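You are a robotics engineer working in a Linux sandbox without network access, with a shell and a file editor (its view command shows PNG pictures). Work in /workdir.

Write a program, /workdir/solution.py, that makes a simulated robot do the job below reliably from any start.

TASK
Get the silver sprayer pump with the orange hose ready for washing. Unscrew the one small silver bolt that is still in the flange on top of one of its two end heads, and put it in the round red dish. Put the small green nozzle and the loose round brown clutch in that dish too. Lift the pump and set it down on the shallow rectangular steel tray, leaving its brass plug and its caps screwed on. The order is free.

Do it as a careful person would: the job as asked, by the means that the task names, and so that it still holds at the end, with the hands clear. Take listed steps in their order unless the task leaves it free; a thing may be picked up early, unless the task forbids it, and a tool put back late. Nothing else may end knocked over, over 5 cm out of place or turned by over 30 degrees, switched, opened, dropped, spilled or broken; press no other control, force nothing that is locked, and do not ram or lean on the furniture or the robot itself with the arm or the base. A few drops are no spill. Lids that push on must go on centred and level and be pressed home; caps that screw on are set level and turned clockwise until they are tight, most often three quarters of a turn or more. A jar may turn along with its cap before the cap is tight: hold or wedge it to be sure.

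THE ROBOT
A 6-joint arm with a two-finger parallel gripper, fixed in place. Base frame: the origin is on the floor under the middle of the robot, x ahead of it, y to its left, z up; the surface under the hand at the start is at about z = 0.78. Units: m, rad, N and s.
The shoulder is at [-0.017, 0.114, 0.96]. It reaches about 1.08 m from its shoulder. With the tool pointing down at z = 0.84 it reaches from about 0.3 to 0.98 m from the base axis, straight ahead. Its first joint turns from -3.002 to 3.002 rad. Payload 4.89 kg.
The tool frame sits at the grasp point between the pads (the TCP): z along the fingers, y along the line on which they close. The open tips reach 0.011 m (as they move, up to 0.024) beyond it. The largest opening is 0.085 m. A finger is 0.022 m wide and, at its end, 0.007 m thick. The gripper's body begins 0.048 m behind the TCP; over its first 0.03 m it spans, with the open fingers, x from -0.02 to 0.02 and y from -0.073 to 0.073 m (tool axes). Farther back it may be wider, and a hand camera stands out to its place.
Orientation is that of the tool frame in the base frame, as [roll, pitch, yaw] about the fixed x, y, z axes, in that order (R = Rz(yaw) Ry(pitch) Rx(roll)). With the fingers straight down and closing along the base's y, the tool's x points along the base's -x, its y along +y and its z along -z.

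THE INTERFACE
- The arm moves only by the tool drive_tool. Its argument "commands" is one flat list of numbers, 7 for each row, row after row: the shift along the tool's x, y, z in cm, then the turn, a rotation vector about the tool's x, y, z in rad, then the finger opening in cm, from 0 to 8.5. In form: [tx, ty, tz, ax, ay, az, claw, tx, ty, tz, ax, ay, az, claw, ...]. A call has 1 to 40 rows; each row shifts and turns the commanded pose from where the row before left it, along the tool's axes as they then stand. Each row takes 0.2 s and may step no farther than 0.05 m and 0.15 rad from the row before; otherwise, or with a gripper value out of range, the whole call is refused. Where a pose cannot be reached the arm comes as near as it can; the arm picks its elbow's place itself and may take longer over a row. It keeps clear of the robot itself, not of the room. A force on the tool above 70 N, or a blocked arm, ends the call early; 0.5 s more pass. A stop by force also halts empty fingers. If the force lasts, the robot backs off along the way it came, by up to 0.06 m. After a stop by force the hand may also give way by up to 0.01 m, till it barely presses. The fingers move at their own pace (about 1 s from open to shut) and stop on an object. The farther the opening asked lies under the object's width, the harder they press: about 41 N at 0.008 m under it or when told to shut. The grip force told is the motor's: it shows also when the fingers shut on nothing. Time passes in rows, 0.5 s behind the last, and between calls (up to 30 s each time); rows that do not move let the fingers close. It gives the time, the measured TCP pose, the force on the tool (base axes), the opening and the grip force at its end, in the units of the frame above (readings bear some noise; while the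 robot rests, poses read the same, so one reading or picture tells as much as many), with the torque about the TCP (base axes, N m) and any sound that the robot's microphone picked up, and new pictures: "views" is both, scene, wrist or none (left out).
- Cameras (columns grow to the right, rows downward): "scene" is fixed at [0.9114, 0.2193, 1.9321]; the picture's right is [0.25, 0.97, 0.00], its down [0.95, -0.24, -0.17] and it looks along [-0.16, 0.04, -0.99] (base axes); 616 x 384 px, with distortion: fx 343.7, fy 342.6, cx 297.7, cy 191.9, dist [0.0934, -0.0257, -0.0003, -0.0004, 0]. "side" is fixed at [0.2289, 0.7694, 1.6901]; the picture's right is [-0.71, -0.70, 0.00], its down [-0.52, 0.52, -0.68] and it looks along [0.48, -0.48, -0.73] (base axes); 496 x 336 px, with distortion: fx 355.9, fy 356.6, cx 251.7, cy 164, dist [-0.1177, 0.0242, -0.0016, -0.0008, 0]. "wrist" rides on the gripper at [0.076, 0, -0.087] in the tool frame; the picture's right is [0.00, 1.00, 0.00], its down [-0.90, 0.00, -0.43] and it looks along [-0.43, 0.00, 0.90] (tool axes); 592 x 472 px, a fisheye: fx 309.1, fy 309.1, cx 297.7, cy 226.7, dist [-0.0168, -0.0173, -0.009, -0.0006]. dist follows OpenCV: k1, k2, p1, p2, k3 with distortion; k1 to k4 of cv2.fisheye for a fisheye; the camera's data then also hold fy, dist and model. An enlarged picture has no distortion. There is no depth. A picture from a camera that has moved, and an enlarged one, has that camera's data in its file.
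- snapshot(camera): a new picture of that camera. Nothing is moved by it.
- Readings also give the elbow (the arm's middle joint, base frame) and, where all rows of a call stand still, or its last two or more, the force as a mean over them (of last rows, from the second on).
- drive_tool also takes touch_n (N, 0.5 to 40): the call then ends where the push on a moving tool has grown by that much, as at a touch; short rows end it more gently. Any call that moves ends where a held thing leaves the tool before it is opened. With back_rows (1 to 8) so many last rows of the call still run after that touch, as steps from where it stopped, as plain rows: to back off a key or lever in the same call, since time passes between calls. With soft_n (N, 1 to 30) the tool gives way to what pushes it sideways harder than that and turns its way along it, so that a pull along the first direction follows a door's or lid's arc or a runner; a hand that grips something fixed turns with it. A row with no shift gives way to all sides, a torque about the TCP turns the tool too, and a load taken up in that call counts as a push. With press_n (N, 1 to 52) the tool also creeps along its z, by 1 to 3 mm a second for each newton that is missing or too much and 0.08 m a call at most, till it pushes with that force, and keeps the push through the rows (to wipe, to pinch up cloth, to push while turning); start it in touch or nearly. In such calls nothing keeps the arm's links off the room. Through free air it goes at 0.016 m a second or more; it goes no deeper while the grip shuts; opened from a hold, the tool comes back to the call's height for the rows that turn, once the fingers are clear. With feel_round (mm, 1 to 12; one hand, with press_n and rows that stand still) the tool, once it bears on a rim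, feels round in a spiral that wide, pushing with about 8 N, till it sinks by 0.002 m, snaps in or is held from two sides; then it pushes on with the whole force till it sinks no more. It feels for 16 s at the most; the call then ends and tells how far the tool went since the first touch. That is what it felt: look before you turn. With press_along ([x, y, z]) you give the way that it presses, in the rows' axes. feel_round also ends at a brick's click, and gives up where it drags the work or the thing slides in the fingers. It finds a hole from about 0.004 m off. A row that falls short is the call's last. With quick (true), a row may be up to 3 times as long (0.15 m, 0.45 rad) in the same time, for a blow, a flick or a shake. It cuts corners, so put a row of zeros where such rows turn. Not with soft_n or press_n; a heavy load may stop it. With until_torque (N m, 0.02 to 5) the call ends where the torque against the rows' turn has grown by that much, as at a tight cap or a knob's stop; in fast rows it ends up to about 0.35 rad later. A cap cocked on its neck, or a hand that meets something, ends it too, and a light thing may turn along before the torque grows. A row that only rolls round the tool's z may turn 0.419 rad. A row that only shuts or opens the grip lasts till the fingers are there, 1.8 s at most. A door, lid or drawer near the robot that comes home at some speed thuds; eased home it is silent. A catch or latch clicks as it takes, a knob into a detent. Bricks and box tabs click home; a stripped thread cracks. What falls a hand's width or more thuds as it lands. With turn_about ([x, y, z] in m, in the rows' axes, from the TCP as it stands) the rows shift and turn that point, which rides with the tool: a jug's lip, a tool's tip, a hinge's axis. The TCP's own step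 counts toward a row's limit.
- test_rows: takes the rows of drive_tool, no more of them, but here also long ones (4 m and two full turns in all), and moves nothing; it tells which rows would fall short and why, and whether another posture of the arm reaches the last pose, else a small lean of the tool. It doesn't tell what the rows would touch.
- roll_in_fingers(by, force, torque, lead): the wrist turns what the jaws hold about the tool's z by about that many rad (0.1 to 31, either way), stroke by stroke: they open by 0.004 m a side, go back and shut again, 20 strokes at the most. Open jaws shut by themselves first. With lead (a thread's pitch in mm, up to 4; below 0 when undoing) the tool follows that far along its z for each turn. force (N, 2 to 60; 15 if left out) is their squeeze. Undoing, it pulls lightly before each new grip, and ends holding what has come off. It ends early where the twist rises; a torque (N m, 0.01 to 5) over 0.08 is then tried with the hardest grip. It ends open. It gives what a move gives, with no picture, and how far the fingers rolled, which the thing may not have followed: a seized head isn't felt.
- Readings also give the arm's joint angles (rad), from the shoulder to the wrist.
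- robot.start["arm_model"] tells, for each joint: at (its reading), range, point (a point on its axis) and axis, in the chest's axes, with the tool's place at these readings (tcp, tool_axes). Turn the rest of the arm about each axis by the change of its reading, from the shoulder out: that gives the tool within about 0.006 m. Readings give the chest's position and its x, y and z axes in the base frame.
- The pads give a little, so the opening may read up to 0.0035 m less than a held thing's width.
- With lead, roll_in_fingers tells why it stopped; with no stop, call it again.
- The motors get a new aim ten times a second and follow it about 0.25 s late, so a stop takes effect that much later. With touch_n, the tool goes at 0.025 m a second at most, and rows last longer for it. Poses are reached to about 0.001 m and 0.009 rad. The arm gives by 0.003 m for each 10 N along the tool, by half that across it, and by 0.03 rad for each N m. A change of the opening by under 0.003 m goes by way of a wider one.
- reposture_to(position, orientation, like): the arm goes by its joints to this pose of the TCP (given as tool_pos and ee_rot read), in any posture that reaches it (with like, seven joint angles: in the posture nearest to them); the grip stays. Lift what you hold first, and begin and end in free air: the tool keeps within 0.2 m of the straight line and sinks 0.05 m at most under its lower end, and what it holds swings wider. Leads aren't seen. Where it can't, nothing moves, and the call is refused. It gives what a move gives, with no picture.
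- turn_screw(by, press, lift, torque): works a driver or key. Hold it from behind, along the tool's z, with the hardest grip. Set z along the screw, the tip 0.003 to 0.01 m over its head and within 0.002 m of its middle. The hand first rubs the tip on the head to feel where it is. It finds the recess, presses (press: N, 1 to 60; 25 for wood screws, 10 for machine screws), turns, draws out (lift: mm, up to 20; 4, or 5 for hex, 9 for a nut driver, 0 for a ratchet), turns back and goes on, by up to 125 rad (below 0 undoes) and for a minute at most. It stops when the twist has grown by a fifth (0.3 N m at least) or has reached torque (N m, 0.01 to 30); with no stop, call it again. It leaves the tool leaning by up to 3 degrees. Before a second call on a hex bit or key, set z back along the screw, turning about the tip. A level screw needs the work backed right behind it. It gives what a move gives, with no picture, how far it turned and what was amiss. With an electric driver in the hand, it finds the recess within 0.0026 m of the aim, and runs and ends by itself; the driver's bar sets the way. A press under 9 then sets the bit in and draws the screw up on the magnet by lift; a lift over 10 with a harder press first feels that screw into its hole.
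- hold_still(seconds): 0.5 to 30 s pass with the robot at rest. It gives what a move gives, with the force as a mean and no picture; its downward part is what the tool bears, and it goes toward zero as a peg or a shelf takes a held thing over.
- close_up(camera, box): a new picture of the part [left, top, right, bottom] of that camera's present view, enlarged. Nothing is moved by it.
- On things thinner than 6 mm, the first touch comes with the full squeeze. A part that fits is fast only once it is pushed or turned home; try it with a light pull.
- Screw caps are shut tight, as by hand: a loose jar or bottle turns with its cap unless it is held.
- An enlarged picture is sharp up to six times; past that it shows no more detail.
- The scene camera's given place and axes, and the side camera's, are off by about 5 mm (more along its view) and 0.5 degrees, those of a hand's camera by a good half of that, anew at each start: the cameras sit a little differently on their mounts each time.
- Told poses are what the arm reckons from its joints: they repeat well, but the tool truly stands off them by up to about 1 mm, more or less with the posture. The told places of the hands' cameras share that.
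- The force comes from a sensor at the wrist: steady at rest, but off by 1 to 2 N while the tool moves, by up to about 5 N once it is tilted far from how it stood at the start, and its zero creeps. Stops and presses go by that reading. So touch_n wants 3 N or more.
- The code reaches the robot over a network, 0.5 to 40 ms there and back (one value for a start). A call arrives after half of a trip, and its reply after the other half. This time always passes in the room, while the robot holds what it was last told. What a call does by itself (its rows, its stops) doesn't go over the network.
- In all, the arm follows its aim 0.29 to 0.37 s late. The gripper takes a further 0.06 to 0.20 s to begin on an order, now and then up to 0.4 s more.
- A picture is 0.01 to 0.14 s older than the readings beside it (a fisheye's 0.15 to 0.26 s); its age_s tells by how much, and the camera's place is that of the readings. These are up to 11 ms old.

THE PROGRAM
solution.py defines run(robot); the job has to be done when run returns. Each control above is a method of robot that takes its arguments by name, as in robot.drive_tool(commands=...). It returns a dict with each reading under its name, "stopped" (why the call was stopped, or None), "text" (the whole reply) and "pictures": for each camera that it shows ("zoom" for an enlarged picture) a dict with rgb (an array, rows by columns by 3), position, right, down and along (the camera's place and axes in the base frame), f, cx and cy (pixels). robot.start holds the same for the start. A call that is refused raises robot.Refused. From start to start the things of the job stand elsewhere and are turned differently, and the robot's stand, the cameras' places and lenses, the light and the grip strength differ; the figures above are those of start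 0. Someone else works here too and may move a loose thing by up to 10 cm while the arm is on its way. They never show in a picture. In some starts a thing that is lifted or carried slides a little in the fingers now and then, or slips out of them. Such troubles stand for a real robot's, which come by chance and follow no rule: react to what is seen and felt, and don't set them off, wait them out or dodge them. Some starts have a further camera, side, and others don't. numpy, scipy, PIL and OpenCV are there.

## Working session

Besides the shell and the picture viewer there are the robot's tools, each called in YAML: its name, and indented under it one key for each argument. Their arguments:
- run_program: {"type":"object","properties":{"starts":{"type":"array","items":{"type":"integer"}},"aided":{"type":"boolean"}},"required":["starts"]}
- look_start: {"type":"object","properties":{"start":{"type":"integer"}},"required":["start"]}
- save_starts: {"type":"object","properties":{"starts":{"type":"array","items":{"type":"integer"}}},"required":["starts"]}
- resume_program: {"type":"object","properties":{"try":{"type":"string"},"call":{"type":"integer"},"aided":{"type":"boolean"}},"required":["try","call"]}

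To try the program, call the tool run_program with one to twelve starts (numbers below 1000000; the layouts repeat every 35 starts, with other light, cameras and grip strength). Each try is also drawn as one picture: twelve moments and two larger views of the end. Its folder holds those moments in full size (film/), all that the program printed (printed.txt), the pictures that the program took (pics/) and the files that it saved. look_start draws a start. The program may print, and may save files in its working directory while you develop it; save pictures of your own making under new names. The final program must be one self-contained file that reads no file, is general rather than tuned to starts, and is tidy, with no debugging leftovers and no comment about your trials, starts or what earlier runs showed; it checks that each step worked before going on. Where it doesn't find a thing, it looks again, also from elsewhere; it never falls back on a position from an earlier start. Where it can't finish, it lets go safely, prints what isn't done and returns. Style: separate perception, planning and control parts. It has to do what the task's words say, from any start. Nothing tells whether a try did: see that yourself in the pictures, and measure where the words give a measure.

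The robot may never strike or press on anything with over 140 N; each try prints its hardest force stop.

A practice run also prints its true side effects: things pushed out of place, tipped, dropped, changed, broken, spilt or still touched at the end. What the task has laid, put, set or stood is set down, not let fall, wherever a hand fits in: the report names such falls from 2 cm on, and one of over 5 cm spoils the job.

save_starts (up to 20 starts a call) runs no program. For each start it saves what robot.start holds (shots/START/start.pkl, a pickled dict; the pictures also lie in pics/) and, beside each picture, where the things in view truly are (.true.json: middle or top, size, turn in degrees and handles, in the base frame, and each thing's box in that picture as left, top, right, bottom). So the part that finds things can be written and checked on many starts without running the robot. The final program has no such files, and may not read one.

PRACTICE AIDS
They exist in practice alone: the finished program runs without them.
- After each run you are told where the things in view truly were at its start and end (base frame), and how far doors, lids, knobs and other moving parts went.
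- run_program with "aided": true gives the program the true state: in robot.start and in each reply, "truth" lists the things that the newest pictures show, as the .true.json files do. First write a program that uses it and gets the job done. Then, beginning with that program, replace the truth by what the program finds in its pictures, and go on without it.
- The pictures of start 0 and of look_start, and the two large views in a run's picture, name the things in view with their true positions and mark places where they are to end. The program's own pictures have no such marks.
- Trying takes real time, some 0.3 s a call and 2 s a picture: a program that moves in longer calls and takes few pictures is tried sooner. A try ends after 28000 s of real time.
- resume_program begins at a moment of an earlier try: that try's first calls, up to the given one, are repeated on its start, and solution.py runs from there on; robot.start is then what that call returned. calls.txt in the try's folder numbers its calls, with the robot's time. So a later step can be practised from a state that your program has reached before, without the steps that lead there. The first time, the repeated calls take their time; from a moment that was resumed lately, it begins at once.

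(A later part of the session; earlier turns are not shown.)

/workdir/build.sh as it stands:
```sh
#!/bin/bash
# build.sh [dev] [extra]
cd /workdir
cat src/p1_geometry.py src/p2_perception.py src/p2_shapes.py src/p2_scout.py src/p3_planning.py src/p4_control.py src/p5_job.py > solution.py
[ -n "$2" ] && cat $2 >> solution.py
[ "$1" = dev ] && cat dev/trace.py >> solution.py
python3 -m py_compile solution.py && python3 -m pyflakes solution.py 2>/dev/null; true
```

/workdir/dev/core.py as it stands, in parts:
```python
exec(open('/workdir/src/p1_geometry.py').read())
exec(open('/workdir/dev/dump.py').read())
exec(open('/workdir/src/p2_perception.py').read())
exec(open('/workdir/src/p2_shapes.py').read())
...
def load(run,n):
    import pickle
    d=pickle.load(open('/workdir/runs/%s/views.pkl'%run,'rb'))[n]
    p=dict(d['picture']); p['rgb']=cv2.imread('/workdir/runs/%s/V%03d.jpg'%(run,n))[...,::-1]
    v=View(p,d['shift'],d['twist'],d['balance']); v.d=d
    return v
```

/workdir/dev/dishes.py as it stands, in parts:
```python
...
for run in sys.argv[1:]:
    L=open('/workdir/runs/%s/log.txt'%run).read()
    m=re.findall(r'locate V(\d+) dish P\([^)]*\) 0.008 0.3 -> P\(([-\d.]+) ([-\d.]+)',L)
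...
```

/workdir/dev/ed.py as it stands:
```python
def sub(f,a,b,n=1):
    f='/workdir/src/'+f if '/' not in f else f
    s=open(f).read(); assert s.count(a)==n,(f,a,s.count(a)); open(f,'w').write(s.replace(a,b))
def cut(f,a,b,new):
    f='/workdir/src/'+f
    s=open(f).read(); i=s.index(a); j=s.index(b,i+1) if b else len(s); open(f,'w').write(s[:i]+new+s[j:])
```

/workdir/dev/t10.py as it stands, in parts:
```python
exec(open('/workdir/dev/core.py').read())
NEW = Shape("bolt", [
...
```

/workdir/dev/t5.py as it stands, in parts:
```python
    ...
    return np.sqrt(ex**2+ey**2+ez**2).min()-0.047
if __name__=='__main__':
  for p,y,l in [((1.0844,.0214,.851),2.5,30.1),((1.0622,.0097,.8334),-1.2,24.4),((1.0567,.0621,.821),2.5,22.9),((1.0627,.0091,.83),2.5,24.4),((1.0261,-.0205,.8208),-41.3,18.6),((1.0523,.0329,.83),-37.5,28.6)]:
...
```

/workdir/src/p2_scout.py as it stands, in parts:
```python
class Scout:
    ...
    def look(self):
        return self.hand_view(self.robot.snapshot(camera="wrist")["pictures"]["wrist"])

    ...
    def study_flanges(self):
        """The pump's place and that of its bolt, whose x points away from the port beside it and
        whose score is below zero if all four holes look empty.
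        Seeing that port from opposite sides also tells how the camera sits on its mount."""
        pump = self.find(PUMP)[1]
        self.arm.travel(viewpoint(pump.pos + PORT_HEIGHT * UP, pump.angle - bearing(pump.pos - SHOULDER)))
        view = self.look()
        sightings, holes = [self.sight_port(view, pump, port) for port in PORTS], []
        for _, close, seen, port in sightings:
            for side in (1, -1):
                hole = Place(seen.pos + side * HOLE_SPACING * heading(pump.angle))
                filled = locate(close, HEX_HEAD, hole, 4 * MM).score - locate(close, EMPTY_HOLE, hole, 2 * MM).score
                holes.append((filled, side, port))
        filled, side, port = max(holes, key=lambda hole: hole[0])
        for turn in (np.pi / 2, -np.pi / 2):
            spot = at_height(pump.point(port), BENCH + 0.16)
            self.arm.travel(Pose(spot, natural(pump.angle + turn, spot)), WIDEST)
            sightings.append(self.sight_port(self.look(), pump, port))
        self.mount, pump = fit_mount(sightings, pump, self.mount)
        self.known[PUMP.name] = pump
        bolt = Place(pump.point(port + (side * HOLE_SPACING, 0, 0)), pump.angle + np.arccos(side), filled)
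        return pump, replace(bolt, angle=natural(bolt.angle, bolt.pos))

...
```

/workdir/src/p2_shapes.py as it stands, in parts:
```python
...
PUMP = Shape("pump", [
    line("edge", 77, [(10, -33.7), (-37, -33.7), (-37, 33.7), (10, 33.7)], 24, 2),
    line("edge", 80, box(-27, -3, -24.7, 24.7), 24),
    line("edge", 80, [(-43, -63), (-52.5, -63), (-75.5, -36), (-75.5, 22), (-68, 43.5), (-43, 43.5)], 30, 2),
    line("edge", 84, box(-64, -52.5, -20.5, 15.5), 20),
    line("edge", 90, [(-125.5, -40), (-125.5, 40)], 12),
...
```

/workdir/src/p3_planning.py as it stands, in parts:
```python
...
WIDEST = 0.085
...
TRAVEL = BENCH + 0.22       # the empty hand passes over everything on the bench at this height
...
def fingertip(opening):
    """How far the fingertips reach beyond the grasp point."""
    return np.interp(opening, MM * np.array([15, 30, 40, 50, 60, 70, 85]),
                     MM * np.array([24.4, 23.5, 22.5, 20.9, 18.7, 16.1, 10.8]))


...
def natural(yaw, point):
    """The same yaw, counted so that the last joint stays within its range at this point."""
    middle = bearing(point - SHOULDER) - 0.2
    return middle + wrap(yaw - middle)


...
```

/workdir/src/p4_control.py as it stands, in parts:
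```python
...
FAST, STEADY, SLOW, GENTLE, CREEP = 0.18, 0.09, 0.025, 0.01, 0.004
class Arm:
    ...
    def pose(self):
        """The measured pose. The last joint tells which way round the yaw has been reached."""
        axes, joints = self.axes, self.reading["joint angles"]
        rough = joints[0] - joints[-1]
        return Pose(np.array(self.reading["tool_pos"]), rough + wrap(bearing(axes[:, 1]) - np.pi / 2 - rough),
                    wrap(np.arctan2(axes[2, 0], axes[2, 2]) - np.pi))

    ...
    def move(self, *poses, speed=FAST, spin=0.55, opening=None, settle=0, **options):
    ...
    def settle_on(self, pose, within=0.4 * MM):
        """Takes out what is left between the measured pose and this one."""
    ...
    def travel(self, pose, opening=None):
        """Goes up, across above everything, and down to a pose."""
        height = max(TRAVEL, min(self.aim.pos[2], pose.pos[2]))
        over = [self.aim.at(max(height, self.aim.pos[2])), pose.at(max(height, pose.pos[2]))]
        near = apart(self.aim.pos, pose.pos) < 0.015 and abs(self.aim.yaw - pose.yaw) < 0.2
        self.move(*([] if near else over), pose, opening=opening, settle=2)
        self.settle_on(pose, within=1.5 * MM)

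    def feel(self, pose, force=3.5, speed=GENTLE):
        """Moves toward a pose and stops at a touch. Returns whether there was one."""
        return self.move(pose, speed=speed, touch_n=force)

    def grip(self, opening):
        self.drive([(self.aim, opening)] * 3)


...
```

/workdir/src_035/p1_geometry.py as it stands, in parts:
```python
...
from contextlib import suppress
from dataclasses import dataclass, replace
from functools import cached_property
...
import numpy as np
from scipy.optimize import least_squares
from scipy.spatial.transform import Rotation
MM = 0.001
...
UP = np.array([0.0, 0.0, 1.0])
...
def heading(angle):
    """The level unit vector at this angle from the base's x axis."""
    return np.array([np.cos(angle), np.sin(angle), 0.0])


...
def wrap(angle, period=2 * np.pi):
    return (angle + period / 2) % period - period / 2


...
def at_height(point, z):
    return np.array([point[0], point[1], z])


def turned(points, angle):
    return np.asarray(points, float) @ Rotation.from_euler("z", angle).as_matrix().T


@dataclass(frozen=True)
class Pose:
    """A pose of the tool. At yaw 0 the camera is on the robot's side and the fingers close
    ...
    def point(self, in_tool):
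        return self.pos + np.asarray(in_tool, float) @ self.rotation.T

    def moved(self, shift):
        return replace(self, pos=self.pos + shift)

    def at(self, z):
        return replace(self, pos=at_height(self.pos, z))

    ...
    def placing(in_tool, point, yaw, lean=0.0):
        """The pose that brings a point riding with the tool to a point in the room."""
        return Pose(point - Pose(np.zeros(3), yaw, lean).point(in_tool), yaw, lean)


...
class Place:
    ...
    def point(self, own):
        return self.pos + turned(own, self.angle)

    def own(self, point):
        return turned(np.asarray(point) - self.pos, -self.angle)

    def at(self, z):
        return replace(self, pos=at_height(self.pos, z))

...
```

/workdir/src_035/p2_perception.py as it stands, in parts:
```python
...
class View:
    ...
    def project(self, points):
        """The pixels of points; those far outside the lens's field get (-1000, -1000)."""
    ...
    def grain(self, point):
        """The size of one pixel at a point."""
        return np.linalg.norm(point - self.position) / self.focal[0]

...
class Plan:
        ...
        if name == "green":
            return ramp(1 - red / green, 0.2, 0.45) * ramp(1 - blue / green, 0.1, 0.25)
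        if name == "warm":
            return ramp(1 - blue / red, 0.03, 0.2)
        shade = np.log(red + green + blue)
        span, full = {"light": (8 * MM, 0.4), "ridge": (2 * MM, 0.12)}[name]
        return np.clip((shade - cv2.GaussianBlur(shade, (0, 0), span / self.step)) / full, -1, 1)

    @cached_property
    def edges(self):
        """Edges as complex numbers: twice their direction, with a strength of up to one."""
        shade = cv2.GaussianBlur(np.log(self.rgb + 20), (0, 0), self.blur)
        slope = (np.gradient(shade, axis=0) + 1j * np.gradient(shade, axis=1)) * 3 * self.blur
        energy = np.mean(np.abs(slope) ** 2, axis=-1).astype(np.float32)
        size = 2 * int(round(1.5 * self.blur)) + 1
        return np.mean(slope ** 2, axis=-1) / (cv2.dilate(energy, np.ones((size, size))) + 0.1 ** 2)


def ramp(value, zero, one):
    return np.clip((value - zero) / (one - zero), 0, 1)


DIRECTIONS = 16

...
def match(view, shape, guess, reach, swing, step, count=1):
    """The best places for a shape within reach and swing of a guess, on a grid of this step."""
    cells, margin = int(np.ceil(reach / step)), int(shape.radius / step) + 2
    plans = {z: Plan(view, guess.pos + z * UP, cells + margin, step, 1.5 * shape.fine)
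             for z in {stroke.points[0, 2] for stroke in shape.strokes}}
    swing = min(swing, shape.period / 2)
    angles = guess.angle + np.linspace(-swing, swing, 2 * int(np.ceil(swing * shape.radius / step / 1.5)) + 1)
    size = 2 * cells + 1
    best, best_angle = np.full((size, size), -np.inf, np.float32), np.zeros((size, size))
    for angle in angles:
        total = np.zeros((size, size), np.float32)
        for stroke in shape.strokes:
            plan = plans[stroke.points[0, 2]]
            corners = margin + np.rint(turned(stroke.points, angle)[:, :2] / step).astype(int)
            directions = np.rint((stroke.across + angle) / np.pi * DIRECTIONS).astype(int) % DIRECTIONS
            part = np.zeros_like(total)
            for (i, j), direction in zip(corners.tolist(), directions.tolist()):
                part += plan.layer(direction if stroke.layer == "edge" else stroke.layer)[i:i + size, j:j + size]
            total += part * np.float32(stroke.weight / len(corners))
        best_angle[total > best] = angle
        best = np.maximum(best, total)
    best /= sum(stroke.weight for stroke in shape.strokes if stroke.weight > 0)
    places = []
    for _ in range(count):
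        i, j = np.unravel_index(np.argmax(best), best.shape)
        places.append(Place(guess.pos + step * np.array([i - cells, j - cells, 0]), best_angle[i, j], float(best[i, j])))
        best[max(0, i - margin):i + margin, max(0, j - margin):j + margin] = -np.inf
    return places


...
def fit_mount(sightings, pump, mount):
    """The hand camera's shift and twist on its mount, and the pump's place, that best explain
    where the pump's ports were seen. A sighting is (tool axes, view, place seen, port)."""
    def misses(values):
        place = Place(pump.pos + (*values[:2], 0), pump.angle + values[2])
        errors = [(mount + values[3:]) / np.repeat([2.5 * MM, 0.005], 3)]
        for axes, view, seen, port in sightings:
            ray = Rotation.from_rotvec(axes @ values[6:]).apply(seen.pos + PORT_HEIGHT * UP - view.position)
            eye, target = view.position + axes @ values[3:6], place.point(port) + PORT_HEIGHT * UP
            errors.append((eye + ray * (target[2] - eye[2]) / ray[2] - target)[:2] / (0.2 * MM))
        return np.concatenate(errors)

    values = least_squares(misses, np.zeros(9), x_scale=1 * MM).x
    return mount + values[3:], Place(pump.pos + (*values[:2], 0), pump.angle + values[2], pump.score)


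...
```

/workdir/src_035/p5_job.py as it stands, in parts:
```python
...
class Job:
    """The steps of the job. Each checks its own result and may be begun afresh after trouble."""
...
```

View /workdir/v/a.png

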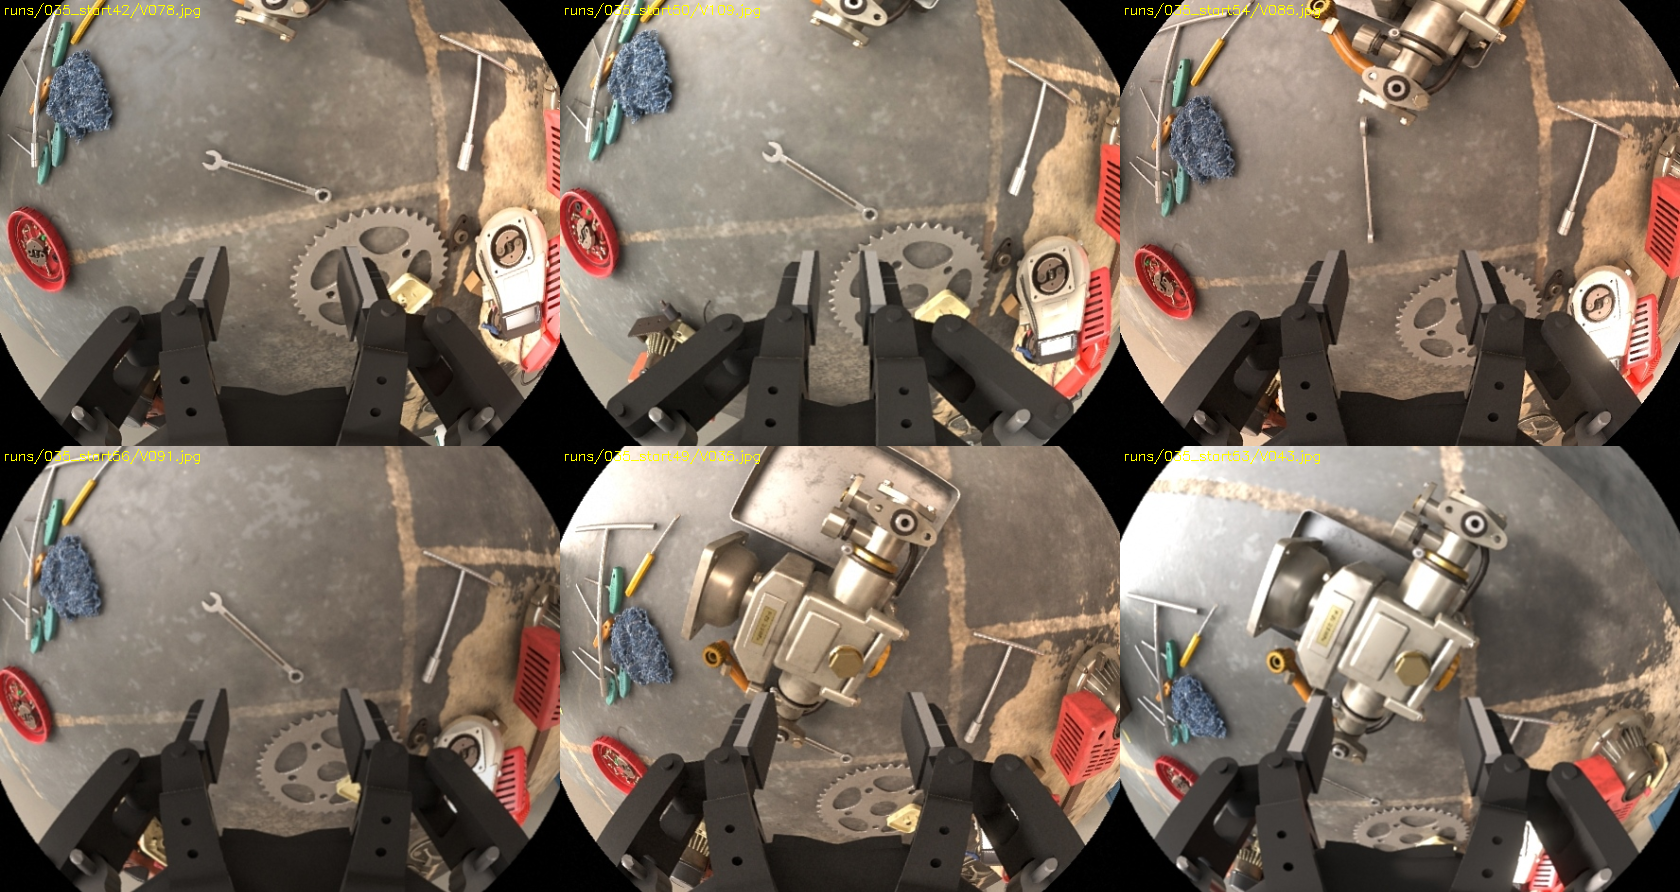

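```bash
cd /workdir && cat > dev/x4.py <<'E'


def run(robot):
    job = Job(robot); arm, scout = job.arm, job.scout
    arm.move(arm.aim.at(TRAVEL))
    pump, bolt = scout.study_flanges()
    def say(tag):
        p = pump.own(arm.pose.point((0, 0, fingertip(arm.width)))) / MM
        print(tag, "tip", np.round(p, 1), "F", np.round(turned(arm.force, -pump.angle), 1), "M(mNm)", np.round(1000 * turned(arm.reading["moment"], -pump.angle)), "w %.1f g %.1f" % (arm.width / MM, arm.reading["finger_force"]))
    for lean in (0, 0.12):
        tip = Pose.placing((0, 0, fingertip(WIDEST)), pump.point((-23 * MM, 0, 0.085)), natural(pump.angle, pump.pos), lean)
        arm.travel(tip, WIDEST); arm.settle_on(tip)
        arm.feel(tip.moved(-14 * MM * UP), speed=GENTLE); say("down")
        print(arm.feel(arm.aim.moved(-10 * MM * heading(pump.angle)), force=3, speed=CREEP)); say("side")
        arm.move(arm.aim.moved(0.5 * MM * heading(pump.angle)), settle=1); say("back")
        print(arm.feel(arm.aim.moved(-16 * MM * UP), speed=1.5 * CREEP)); say("floor")
        arm.move(arm.aim.moved(2.6 * MM * UP), settle=1); arm.grip(0.0); say("grip")
        low = arm.aim
        arm.move(low.moved(12 * MM * UP), speed=GENTLE, settle=3); say("lift")
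        arm.move(low.moved(35 * MM * UP), speed=SLOW, settle=3); say("lift"); scout.look()
        for k in range(3):
            arm.move(low.moved(15 * MM * UP), low.moved(40 * MM * UP), speed=STEADY, settle=3); say("bob")
        for k in range(2):
            arm.move(low.moved((-0.03, -0.05, 0.035)), low.moved(35 * MM * UP), speed=STEADY, settle=3); say("swing")
        scout.look()
        arm.move(low.moved(12 * MM * UP), speed=SLOW)
        arm.feel(low.moved(-10 * MM * UP), 14); say("set")
        arm.grip(WIDEST); arm.move(tip, speed=SLOW)
E
./build.sh dev dev/x4.py
```

```text
(no output)
```

resume_program:
  try: "035_start40"
  call: 75

```text
start 40: the program crashed; ended at 210 s after 52 calls; force stops 0; side effects: none; picture: runs/037_start40/film.png
truly, at the start (base frame, m): green nozzle middle [0.644, 0.41, 0.784], turned -158.0 degrees; red tank lid middle [1.038, 0.051, 0.794], turned -71.0 degrees; sprayer pump middle [0.769, 0.525, 0.825], turned -82.0 degrees; steel parts tray middle [0.45, 0.28, 0.791], turned -90.0 degrees; loose clutch middle [0.646, 0.371, 0.785], turned -90.0 degrees; long T-spanner middle [0.702, 0.036, 0.796], turned 16.0 degrees; small screwdriver middle [0.595, 0.099, 0.786], turned 162.0 degrees; 4.5 mm T-handle hex key middle [0.666, 0.018, 0.785], turned -80.0 degrees; green screwdriver middle [0.755, -0.264, 0.941], turned -58.0 degrees; 3 mm T-handle hex key middle [0.714, 0.002, 0.787], turned -117.0 degrees; blue rag middle [0.72, 0.117, 0.793]; cleaning brush middle [0.806, -0.244, 0.94], turned 122.0 degrees; 19 mm plug spanner middle [0.834, -0.208, 0.945], turned -59.0 degrees; yellow screwdriver middle [0.888, -0.19, 0.943], turned -59.0 degrees; 4 mm T-handle hex key middle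 [0.794, 0.041, 0.785], turned -86.0 degrees; steel pin middle [0.8, 0.084, 0.789], turned -172.0 degrees
truly, at the end (base frame, m): green nozzle middle [1.018, 0.003, 0.793], turned 141.0 degrees; red tank lid middle [1.038, 0.051, 0.794], turned -71.0 degrees; sprayer pump middle [0.759, 0.524, 0.825], turned -87.0 degrees; steel parts tray middle [0.45, 0.28, 0.791], turned -90.0 degrees; loose clutch middle [1.022, 0.057, 0.795], turned -149.0 degrees; drain plug middle [0.812, 0.527, 0.865], turned -87.0 degrees; oil cap middle [0.847, 0.529, 0.829], turned -87.0 degrees; grease cup middle [0.746, 0.618, 0.833], turned 93.0 degrees; grease cup middle [0.757, 0.43, 0.833], turned 93.0 degrees; clutch drum middle [0.682, 0.52, 0.825], turned to 0.0 degrees (shut 0.0, open 360.0); chain sprocket middle [0.81, 0.569, 0.782], turned -90.0 degrees; head bolt middle [0.823, 0.407, 0.853], turned -87.0 degrees; air filter cover middle [0.811, 0.628, 0.791], turned -100.0 degrees; valve cover middle [0.692, 0.644, 0.787], turned -70.0 degrees; 10 mm spanner middle [0.729, 0.383, 0.783], turned -92.0 degrees; clutch rotor middle [0.661, 0.685, 0.846], turned to 0.0 degrees (shut 0.0, open 360.0)
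truly, parts that move: clutch drum turns from 0 (shut) to 360 (open) degrees: 0 at the start, 0 to 0 on the way, 0 at the end; clutch rotor turns from 0 (shut) to 360 (open) degrees: 0 at the start, 0 to 0 on the way, 0 at the end; primer bulb slides from 0 (shut) to 6 (open) mm: -0 at the start, -0 to -0 on the way, -0 at the end; choke lever turns from 0 (shut) to 60 (open) degrees: 0 at the start, 0 to 0 on the way, 0 at the end
  71.3] F [ 0.3 -0.1  0.6] M(mNm) [35. 35. 10.] w 85.3 g 0.1
True
side tip [-28.2   0.   70.6] F [0.4 0.2 0.2] M(mNm) [21.  7. 30.] w 85.3 g 0.0
back tip [-28.1  -0.   70.6] F [0.6 0.  0.5] M(mNm) [54. 23. 30.] w 85.3 g 0.0
True
floor tip [-28.   -0.1  62.6] F [-0.5 -0.5  0.7] M(mNm) [ 86. -32.  50.] w 85.3 g 0.1
grip tip [-28.2  -0.3  62.9] F [-3.  -3.2  2.2] M(mNm) [-18. -58.   0.] w 79.2 g 20.7
lift tip [-26.7   0.5  73. ] F [ -0.4  -0.6 -22. ] M(mNm) [139. -90. -10.] w 79.2 g 20.7
lift tip [-27.6  -0.5  97.6] F [ -0.1  -0.1 -21.9] M(mNm) [ 76. -31.   0.] w 79.2 g 20.1
bob tip [-28.1  -0.5 103.2] F [ -0.3  -0.4 -22.3] M(mNm) [132. -69. -10.] w 79.2 g 19.9
bob tip [-28.2  -0.3 103.2] F [ -0.   -0.3 -21.9] M(mNm) [113. -56.   0.] w 79.2 g 19.7
bob tip [-27.8  -0.  103.2] F [  0.1  -0.  -21.8] M(mNm) [ 76. -31.   0.] w 79.2 g 20.7
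swing tip [-27.2  -0.1  98.3] F [ -0.1   0.  -21.8] M(mNm) [ 62. -59.  10.] w 79.2 g 20.6
swing tip [-27.7  -0.1  98.9] F [ -0.3   0.  -21.7] M(mNm) [  67. -100.   10.] w 79.2 g 20.4
set tip [-27.4  -0.2  66.7] F [ -1.2  -1.1 -17.2] M(mNm) [  82. -133.  -30.] w 79.2 g 19.9
down tip [-22.8  -0.3  70. ] F [ 0.2 -0.1  0.3] M(mNm) [32. 16.  0.] w 85.3 g 0.1
True
side tip [-27.3   0.   69.7] F [ 0.6 -0.8  0.1] M(mNm) [105.  26.  20.] w 85.3 g 0.2
back tip [-27.3   0.   69.7] F [ 0.6 -0.4  0.3] M(mNm) [62. 11. 20.] w 85.3 g 0.1
True
floor tip [-27.2   0.   69.2] F [ 0.3 -0.   0. ] M(mNm) [ 21.   7. -10.] w 85.3 g 0.1
grip tip [-26.9   0.   70.1] F [0.3 1.3 0.4] M(mNm) [-396.  -15.   80.] w 78.8 g 21.1
lift tip [-26.1   0.   75. ] F [ -0.1  -0.4 -21.1] M(mNm) [  87. -103.  -30.] w 78.8 g 20.9
Traceback (most recent call last):
  File "solution.py", line 1500, in run
    try: _run(_Robot(robot))
         ~~~~^^^^^^^^^^^^^^^
  File "solution.py", line 1431, in run
    arm.move(low.moved(35 * MM * UP), speed=SLOW, settle=3); say("lift"); scout.look()
    ~~~~~~~~^^^^^^^^^^^^^^^^^^^^^^^^^^^^^^^^^^^^^^^^^^^^^^^
  File "solution.py", line 986, in move
    return self.drive(path + [(start, opening)] * (settle or not path), **options)
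           ~~~~~~~~~~^^^^^^^^^^^^^^^^^^^^^^^^^^^^^^^^^^^^^^^^^^^^^^^^^^^^^^^^^^^^^
  File "solution.py", line 970, in drive
    raise Slipped
<run_path>.Slipped: what the fingers held has slipped out
```

```bash
cd /workdir && cat > /tmp/e.py <<'E'
exec(open('/workdir/dev/ed.py').read())
sub('p1_geometry.py','from scipy.optimize import least_squares','from scipy.optimize import differential_evolution, least_squares')
cut('p1_geometry.py','@dataclass(frozen=True)\nclass Pose:',None,'''def attitude(yaw, lean, roll):
    return Rotation.from_euler("ZYX", [yaw, -lean, roll]).as_matrix()


def angles_of(matrix, near):
    """The yaw, lean and roll of an attitude, with the yaw counted close to a given one."""
    yaw, pitch, roll = Rotation.from_matrix(matrix).as_euler("ZYX")
    return near + wrap(yaw - near), -pitch, roll


POINTING_DOWN = np.diag([-1.0, 1.0, -1.0])


@dataclass(frozen=True)
class Pose:
    """A pose of the tool. At yaw 0 the camera is on the robot's side and the fingers close
    along y; a positive lean tips the fingers away from the camera's side."""
    pos: np.ndarray
    yaw: float = 0.0
    lean: float = 0.0
    roll: float = 0.0

    @property
    def rotation(self):
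        return attitude(self.yaw, self.lean, self.roll) @ POINTING_DOWN

    def point(self, in_tool):
        return self.pos + np.asarray(in_tool, float) @ self.rotation.T

    def moved(self, shift):
        return replace(self, pos=self.pos + shift)

    def at(self, z):
        return replace(self, pos=at_height(self.pos, z))

    def toward(self, other, part):
        return Pose(*(mine + part * (theirs - mine) for mine, theirs in zip(astuple(self), astuple(other))))

    @staticmethod
    def placing(in_tool, point, yaw, lean=0.0):
        """The pose that brings a point riding with the tool to a point in the room."""
        return Pose(point - Pose(np.zeros(3), yaw, lean).point(in_tool), yaw, lean)


@dataclass(frozen=True)
class Place:
    """Where a thing is: its origin, its turn about the vertical, any tilt, and how well it matched."""
    pos: np.ndarray
    angle: float = 0.0
    lean: float = 0.0
    roll: float = 0.0
    score: float = 0.0

    @property
    def rotation(self):
        return attitude(self.angle, self.lean, self.roll)

    @property
    def tilt(self):
        return np.hypot(self.lean, self.roll)

    def point(self, own):
        return self.pos + np.asarray(own, float) @ self.rotation.T

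    def own(self, point):
        return (np.asarray(point) - self.pos) @ self.rotation

    def at(self, z):
        return replace(self, pos=at_height(self.pos, z))

    def carrying(self, pose, other, period=2 * np.pi):
        """Where a pose that rides with the thing comes to when the thing is at another place."""
        other = replace(other, angle=self.angle + wrap(other.angle - self.angle, period))
        axes = other.rotation @ self.rotation.T @ pose.rotation
        return Pose(other.point(self.own(pose.pos)), *angles_of(axes @ POINTING_DOWN, pose.yaw + other.angle - self.angle))

    def carried(self, start, end):
        """Where the thing comes to when the hand takes it from one pose to another."""
        turn = end.rotation @ start.rotation.T
        return Place(end.pos + turn @ (self.pos - start.pos), *angles_of(turn @ self.rotation, self.angle + end.yaw - start.yaw))
''')
sub('p1_geometry.py','import dataclass, replace','import astuple, dataclass, replace')
cut('p2_perception.py','    @cached_property\n    def edges','def ramp(','''    @cached_property
    def edges(self):
        return edge_field(self.rgb, self.blur)


def edge_field(rgb, blur):
    """Edges as complex numbers: twice the direction across them, with a strength of up to one."""
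    shade = cv2.GaussianBlur(np.log(rgb.astype(np.float32) + 20), (0, 0), blur)
    slope = (np.gradient(shade, axis=0) + 1j * np.gradient(shade, axis=1)) * 3 * blur
    energy = np.mean(np.abs(slope) ** 2, axis=-1).astype(np.float32)
    size = 2 * int(round(1.5 * blur)) + 1
    return np.mean(slope ** 2, axis=-1) / (cv2.dilate(energy, np.ones((size, size))) + 0.1 ** 2)


''')
sub('p2_perception.py','best_angle[i, j], float(best[i, j])))','best_angle[i, j],\n                            score=float(best[i, j])))')
sub('p2_perception.py','pump.angle + values[2], pump.score)','pump.angle + values[2], score=pump.score)')
sub('p2_scout.py','pump.angle + np.arccos(side), filled)','pump.angle + np.arccos(side), score=filled)')
E
python3 /tmp/e.py; grep -n 'Place(.*,.*,' src/*.py | cut -c1-170; cat > dev/t12.py <<'E'
exec(open('/workdir/dev/core.py').read())
import re,time,sys
def fit_in_space(views, shape, guess, reach, swing, blur):
    strokes = [s for s in shape.strokes if s.layer == "edge"]
    points = np.vstack([s.points for s in strokes]); across = np.concatenate([s.across for s in strokes])
    weights = np.concatenate([np.full(len(s.points), s.weight / len(s.points)) for s in strokes])
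    pivot = np.average(points, axis=0, weights=weights)
    pairs = np.stack([points, points + MM * np.column_stack([-np.sin(across), np.cos(across), 0 * across])]) - pivot
    centre = guess.point(pivot)
    fields = [edge_field(v.rgb, max(0.7, blur / v.grain(centre))) for v in views]
    def turns(x):
        return Rotation.from_euler("ZYX", ((guess.angle, guess.lean, guess.roll) + x[..., 3:]) * (1, -1, 1)).as_matrix()
    def cost(x):
        x = x.T
        P = centre + x[:, None, :3] + pairs[:, None] @ turns(x).transpose(0, 2, 1)
        total = 0
        for v, field in zip(views, fields):
            px = v.project(P).astype(np.float32)
            along = (px[1] - px[0]) @ [1j, 1]
            e = cv2.remap(np.dstack([field.real, field.imag]).astype(np.float32), px[0], None, cv2.INTER_LINEAR) @ [1, 1j]
            total = total + (e * np.exp(-2j * np.angle(along))).real @ weights
        return total / weights.sum() / len(views)
    r = differential_evolution(cost, [(-reach, reach)] * 3 + [(-swing/2, swing/2)] + [(-swing, swing)] * 2, popsize=POP, maxiter=IT, tol=0, mutation=(0.3,0.8), recombination=0.9, seed=0, vectorized=True, updating="deferred", polish=False)
    return Place(centre + r.x[:3] - turns(r.x) @ pivot, *((guess.angle, guess.lean, guess.roll) + r.x[3:]), score=-r.fun)
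POP,IT=20,60
F=lambda p:'(%.1f %.1f %.1f a%.1f l%.1f r%.1f s%.2f)'%(*(p.pos*1000),*np.degrees([p.angle,p.lean,p.roll]),p.score)
if __name__=='__main__':
  for run in ('035_start40','035_start41','035_start53','035_start49','035_start46','035_start54','034_start20'):
    L=open('runs/%s/log.txt'%run).read()
    m=re.findall(r'locate V(\d+) pump P\([^)]*\) 0.13 -> P\((\S+) (\S+) (\S+) a(\S+) s(\S+)\)',L)
    for n,x,y,z,a,s in (m[0],m[-1]):
        v=load(run,int(n)); g=Place(MM*np.array([float(x),float(y),780]),np.radians(float(a)))
        t=time.time(); p=fit_in_space([v],PUMP,g,20*MM,0.35,2*MM); q=fit_in_space([v],PUMP,p,4*MM,0.08,0.8*MM)
        print(run[4:],n,s,F(g)[:20],F(p),F(q),'%.1fs'%(time.time()-t))
E
python3 dev/t12.py
```

```text
src/p1_geometry.py:138:        return Place(end.pos + turn @ (self.pos - start.pos), *angles_of(turn @ self.rotation, self.angle + end.yaw - start.yaw))
src/p2_perception.py:188:        places.append(Place(guess.pos + step * np.array([i - cells, j - cells, 0]), best_angle[i, j],
src/p2_perception.py:217:    places = match(view, shape, Place(middle), min(0.65, 0.8 * (view.position[2] - BENCH)), np.pi, shape.coarse, 3)
src/p2_perception.py:226:        place = Place(pump.pos + (*values[:2], 0), pump.angle + values[2])
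src/p2_perception.py:235:    return mount + values[3:], Place(pump.pos + (*values[:2], 0), pump.angle + values[2], score=pump.score)
src/p2_scout.py:81:            lumps = [self.measure(view, shape, Place(guess), 5 * MM) for guess in newcomers(before, view, spot)[:4]
src/p2_scout.py:129:        bolt = Place(pump.point(port + (side * HOLE_SPACING, 0, 0)), pump.angle + np.arccos(side), score=filled)
src/p3_planning.py:270:    return Place(at_height(tray.pos, pump.pos[2]) + 38 * MM * heading(angle), pump.angle + wrap(angle - pump.angle))
src/p4_control.py:180:            self.scout.known[self.part.shape.name] = Place(arm.pose.point((0, 0, 0.02))).at(BENCH)
start40 0 0.53 (805.4 529.9 780.0 a (807.1 530.2 777.6 a8.0 l1.4 r-0.2 s0.46) (807.0 530.2 779.4 a8.1 l1.2 r-0.0 s0.54) 0.9s
start40 396 0.44 (446.2 317.7 780.0 a (447.9 309.0 782.7 a89.3 l-6.4 r-0.9 s0.48) (447.4 308.7 783.9 a89.5 l-6.9 r-0.7 s0.49) 0.9s
start41 0 0.43 (804.3 528.4 780.0 a (806.3 527.8 773.3 a7.4 l0.3 r-0.5 s0.44) (806.5 528.5 774.9 a7.9 l0.5 r0.2 s0.51) 0.9s
start41 124 0.46 (449.5 317.0 780.0 a (449.0 306.7 777.8 a88.6 l-7.3 r0.6 s0.41) (448.4 312.3 777.8 a88.7 l-3.4 r0.9 s0.38) 1.0s
start53 0 0.53 (805.8 427.4 780.0 a (805.6 427.2 781.1 a7.8 l0.1 r-0.4 s0.46) (806.8 428.0 782.4 a7.8 l1.0 r0.0 s0.54) 1.2s
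start53 100 0.40 (449.7 223.9 780.0 a (450.2 237.0 798.5 a91.7 l10.6 r-0.5 s0.48) (447.1 234.6 793.7 a92.7 l8.8 r-0.3 s0.42) 1.2s
start49 0 0.55 (804.2 477.3 780.0 a (804.3 477.5 779.9 a8.3 l0.3 r-0.1 s0.47) (805.3 477.8 781.5 a8.4 l1.0 r0.2 s0.55) 1.2s
start49 239 0.45 (245.4 269.9 780.0 a (251.3 282.9 795.9 a94.8 l10.3 r-9.3 s0.49) (251.4 283.2 796.2 a94.7 l10.8 r-9.7 s0.46) 1.1s
start46 0 0.52 (810.1 478.5 780.0 a (810.2 477.4 777.8 a7.7 l-0.1 r-0.8 s0.44) (812.2 478.5 779.0 a7.8 l1.4 r-0.6 s0.46) 1.2s
start46 64 0.35 (448.7 265.3 780.0 a (444.9 264.6 777.5 a90.1 l-0.0 r2.7 s0.33) (448.5 264.7 780.3 a90.0 l-0.6 r-0.1 s0.29) 1.2s
start54 0 0.57 (806.1 481.0 780.0 a (805.2 480.8 778.4 a7.9 l-0.4 r-0.0 s0.47) (807.2 481.4 779.8 a7.9 l1.0 r0.2 s0.55) 1.2s
start54 402 0.48 (448.6 269.6 780.0 a (448.1 271.7 779.6 a89.8 l2.5 r0.1 s0.46) (448.0 275.2 780.9 a89.3 l5.6 r0.9 s0.43) 1.2s
start20 0 0.52 (803.9 477.8 780.0 a (811.2 478.3 785.4 a7.9 l5.8 r-0.4 s0.43) (805.6 477.4 781.5 a7.9 l1.2 r-0.4 s0.51) 1.2s
start20 64 0.45 (446.9 267.7 780.0 a (448.5 277.7 787.7 a89.4 l8.8 r-1.0 s0.45) (448.8 277.6 787.4 a89.3 l8.8 r-1.1 s0.43) 0.9s
```

```bash
cd /workdir && ls && wc -l src/*.py && cat build.sh && cat src/p1_geometry.py
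```

```text
__pycache__
build.sh
dev
pics
runs
shots
solution.py
src
src_031
src_035
start0
v
  138 src/p1_geometry.py
  262 src/p2_perception.py
  138 src/p2_scout.py
  112 src/p2_shapes.py
  281 src/p3_planning.py
  194 src/p4_control.py
  312 src/p5_job.py
 1437 total
#!/bin/bash
# build.sh [dev] [extra]
cd /workdir
cat src/p1_geometry.py src/p2_perception.py src/p2_shapes.py src/p2_scout.py src/p3_planning.py src/p4_control.py src/p5_job.py > solution.py
[ -n "$2" ] && cat $2 >> solution.py
[ "$1" = dev ] && cat dev/trace.py >> solution.py
python3 -m py_compile solution.py && python3 -m pyflakes solution.py 2>/dev/null; true
"""Get the sprayer pump ready for washing.

The loose clutch, the green nozzle and the bolt from the pump's flange go into the red dish,
then the pump is set down in the steel tray. Units are m, rad, N and s, in the base frame.
"""
from contextlib import suppress
from dataclasses import astuple, dataclass, replace
from functools import cached_property

import cv2
import numpy as np
from scipy.optimize import differential_evolution, least_squares
from scipy.spatial.transform import Rotation

MM = 0.001
BENCH = 0.78
UP = np.array([0.0, 0.0, 1.0])


class Trouble(Exception):
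    """A step did not go as planned."""


class Slipped(Trouble):
    def __init__(self):
        super().__init__("what the fingers held has slipped out")


# ======================================================================================
# Geometry
# ======================================================================================

def heading(angle):
    """The level unit vector at this angle from the base's x axis."""
    return np.array([np.cos(angle), np.sin(angle), 0.0])


def bearing(vector):
    return float(np.arctan2(vector[1], vector[0]))


def wrap(angle, period=2 * np.pi):
    return (angle + period / 2) % period - period / 2


def apart(a, b):
    """The level distance between points."""
    return np.linalg.norm(np.asarray(a)[..., :2] - np.asarray(b)[..., :2], axis=-1)


def at_height(point, z):
    return np.array([point[0], point[1], z])


def turned(points, angle):
    return np.asarray(points, float) @ Rotation.from_euler("z", angle).as_matrix().T


def attitude(yaw, lean, roll):
    return Rotation.from_euler("ZYX", [yaw, -lean, roll]).as_matrix()


def angles_of(matrix, near):
    """The yaw, lean and roll of an attitude, with the yaw counted close to a given one."""
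    yaw, pitch, roll = Rotation.from_matrix(matrix).as_euler("ZYX")
    return near + wrap(yaw - near), -pitch, roll


POINTING_DOWN = np.diag([-1.0, 1.0, -1.0])


@dataclass(frozen=True)
class Pose:
    """A pose of the tool. At yaw 0 the camera is on the robot's side and the fingers close
    along y; a positive lean tips the fingers away from the camera's side."""
    pos: np.ndarray
    yaw: float = 0.0
    lean: float = 0.0
    roll: float = 0.0

    @property
    def rotation(self):
        return attitude(self.yaw, self.lean, self.roll) @ POINTING_DOWN

    def point(self, in_tool):
        return self.pos + np.asarray(in_tool, float) @ self.rotation.T

    def moved(self, shift):
        return replace(self, pos=self.pos + shift)

    def at(self, z):
        return replace(self, pos=at_height(self.pos, z))

    def toward(self, other, part):
        return Pose(*(mine + part * (theirs - mine) for mine, theirs in zip(astuple(self), astuple(other))))

    @staticmethod
    def placing(in_tool, point, yaw, lean=0.0):
        """The pose that brings a point riding with the tool to a point in the room."""
        return Pose(point - Pose(np.zeros(3), yaw, lean).point(in_tool), yaw, lean)


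@dataclass(frozen=True)
class Place:
    """Where a thing is: its origin, its turn about the vertical, any tilt, and how well it matched."""
    pos: np.ndarray
    angle: float = 0.0
    lean: float = 0.0
    roll: float = 0.0
    score: float = 0.0

    @property
    def rotation(self):
        return attitude(self.angle, self.lean, self.roll)

    @property
    def tilt(self):
        return np.hypot(self.lean, self.roll)

    def point(self, own):
        return self.pos + np.asarray(own, float) @ self.rotation.T

    def own(self, point):
        return (np.asarray(point) - self.pos) @ self.rotation

    def at(self, z):
        return replace(self, pos=at_height(self.pos, z))

    def carrying(self, pose, other, period=2 * np.pi):
        """Where a pose that rides with the thing comes to when the thing is at another place."""
        other = replace(other, angle=self.angle + wrap(other.angle - self.angle, period))
        axes = other.rotation @ self.rotation.T @ pose.rotation
        return Pose(other.point(self.own(pose.pos)), *angles_of(axes @ POINTING_DOWN, pose.yaw + other.angle - self.angle))

    def carried(self, start, end):
        """Where the thing comes to when the hand takes it from one pose to another."""
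        turn = end.rotation @ start.rotation.T
        return Place(end.pos + turn @ (self.pos - start.pos), *angles_of(turn @ self.rotation, self.angle + end.yaw - start.yaw))
```

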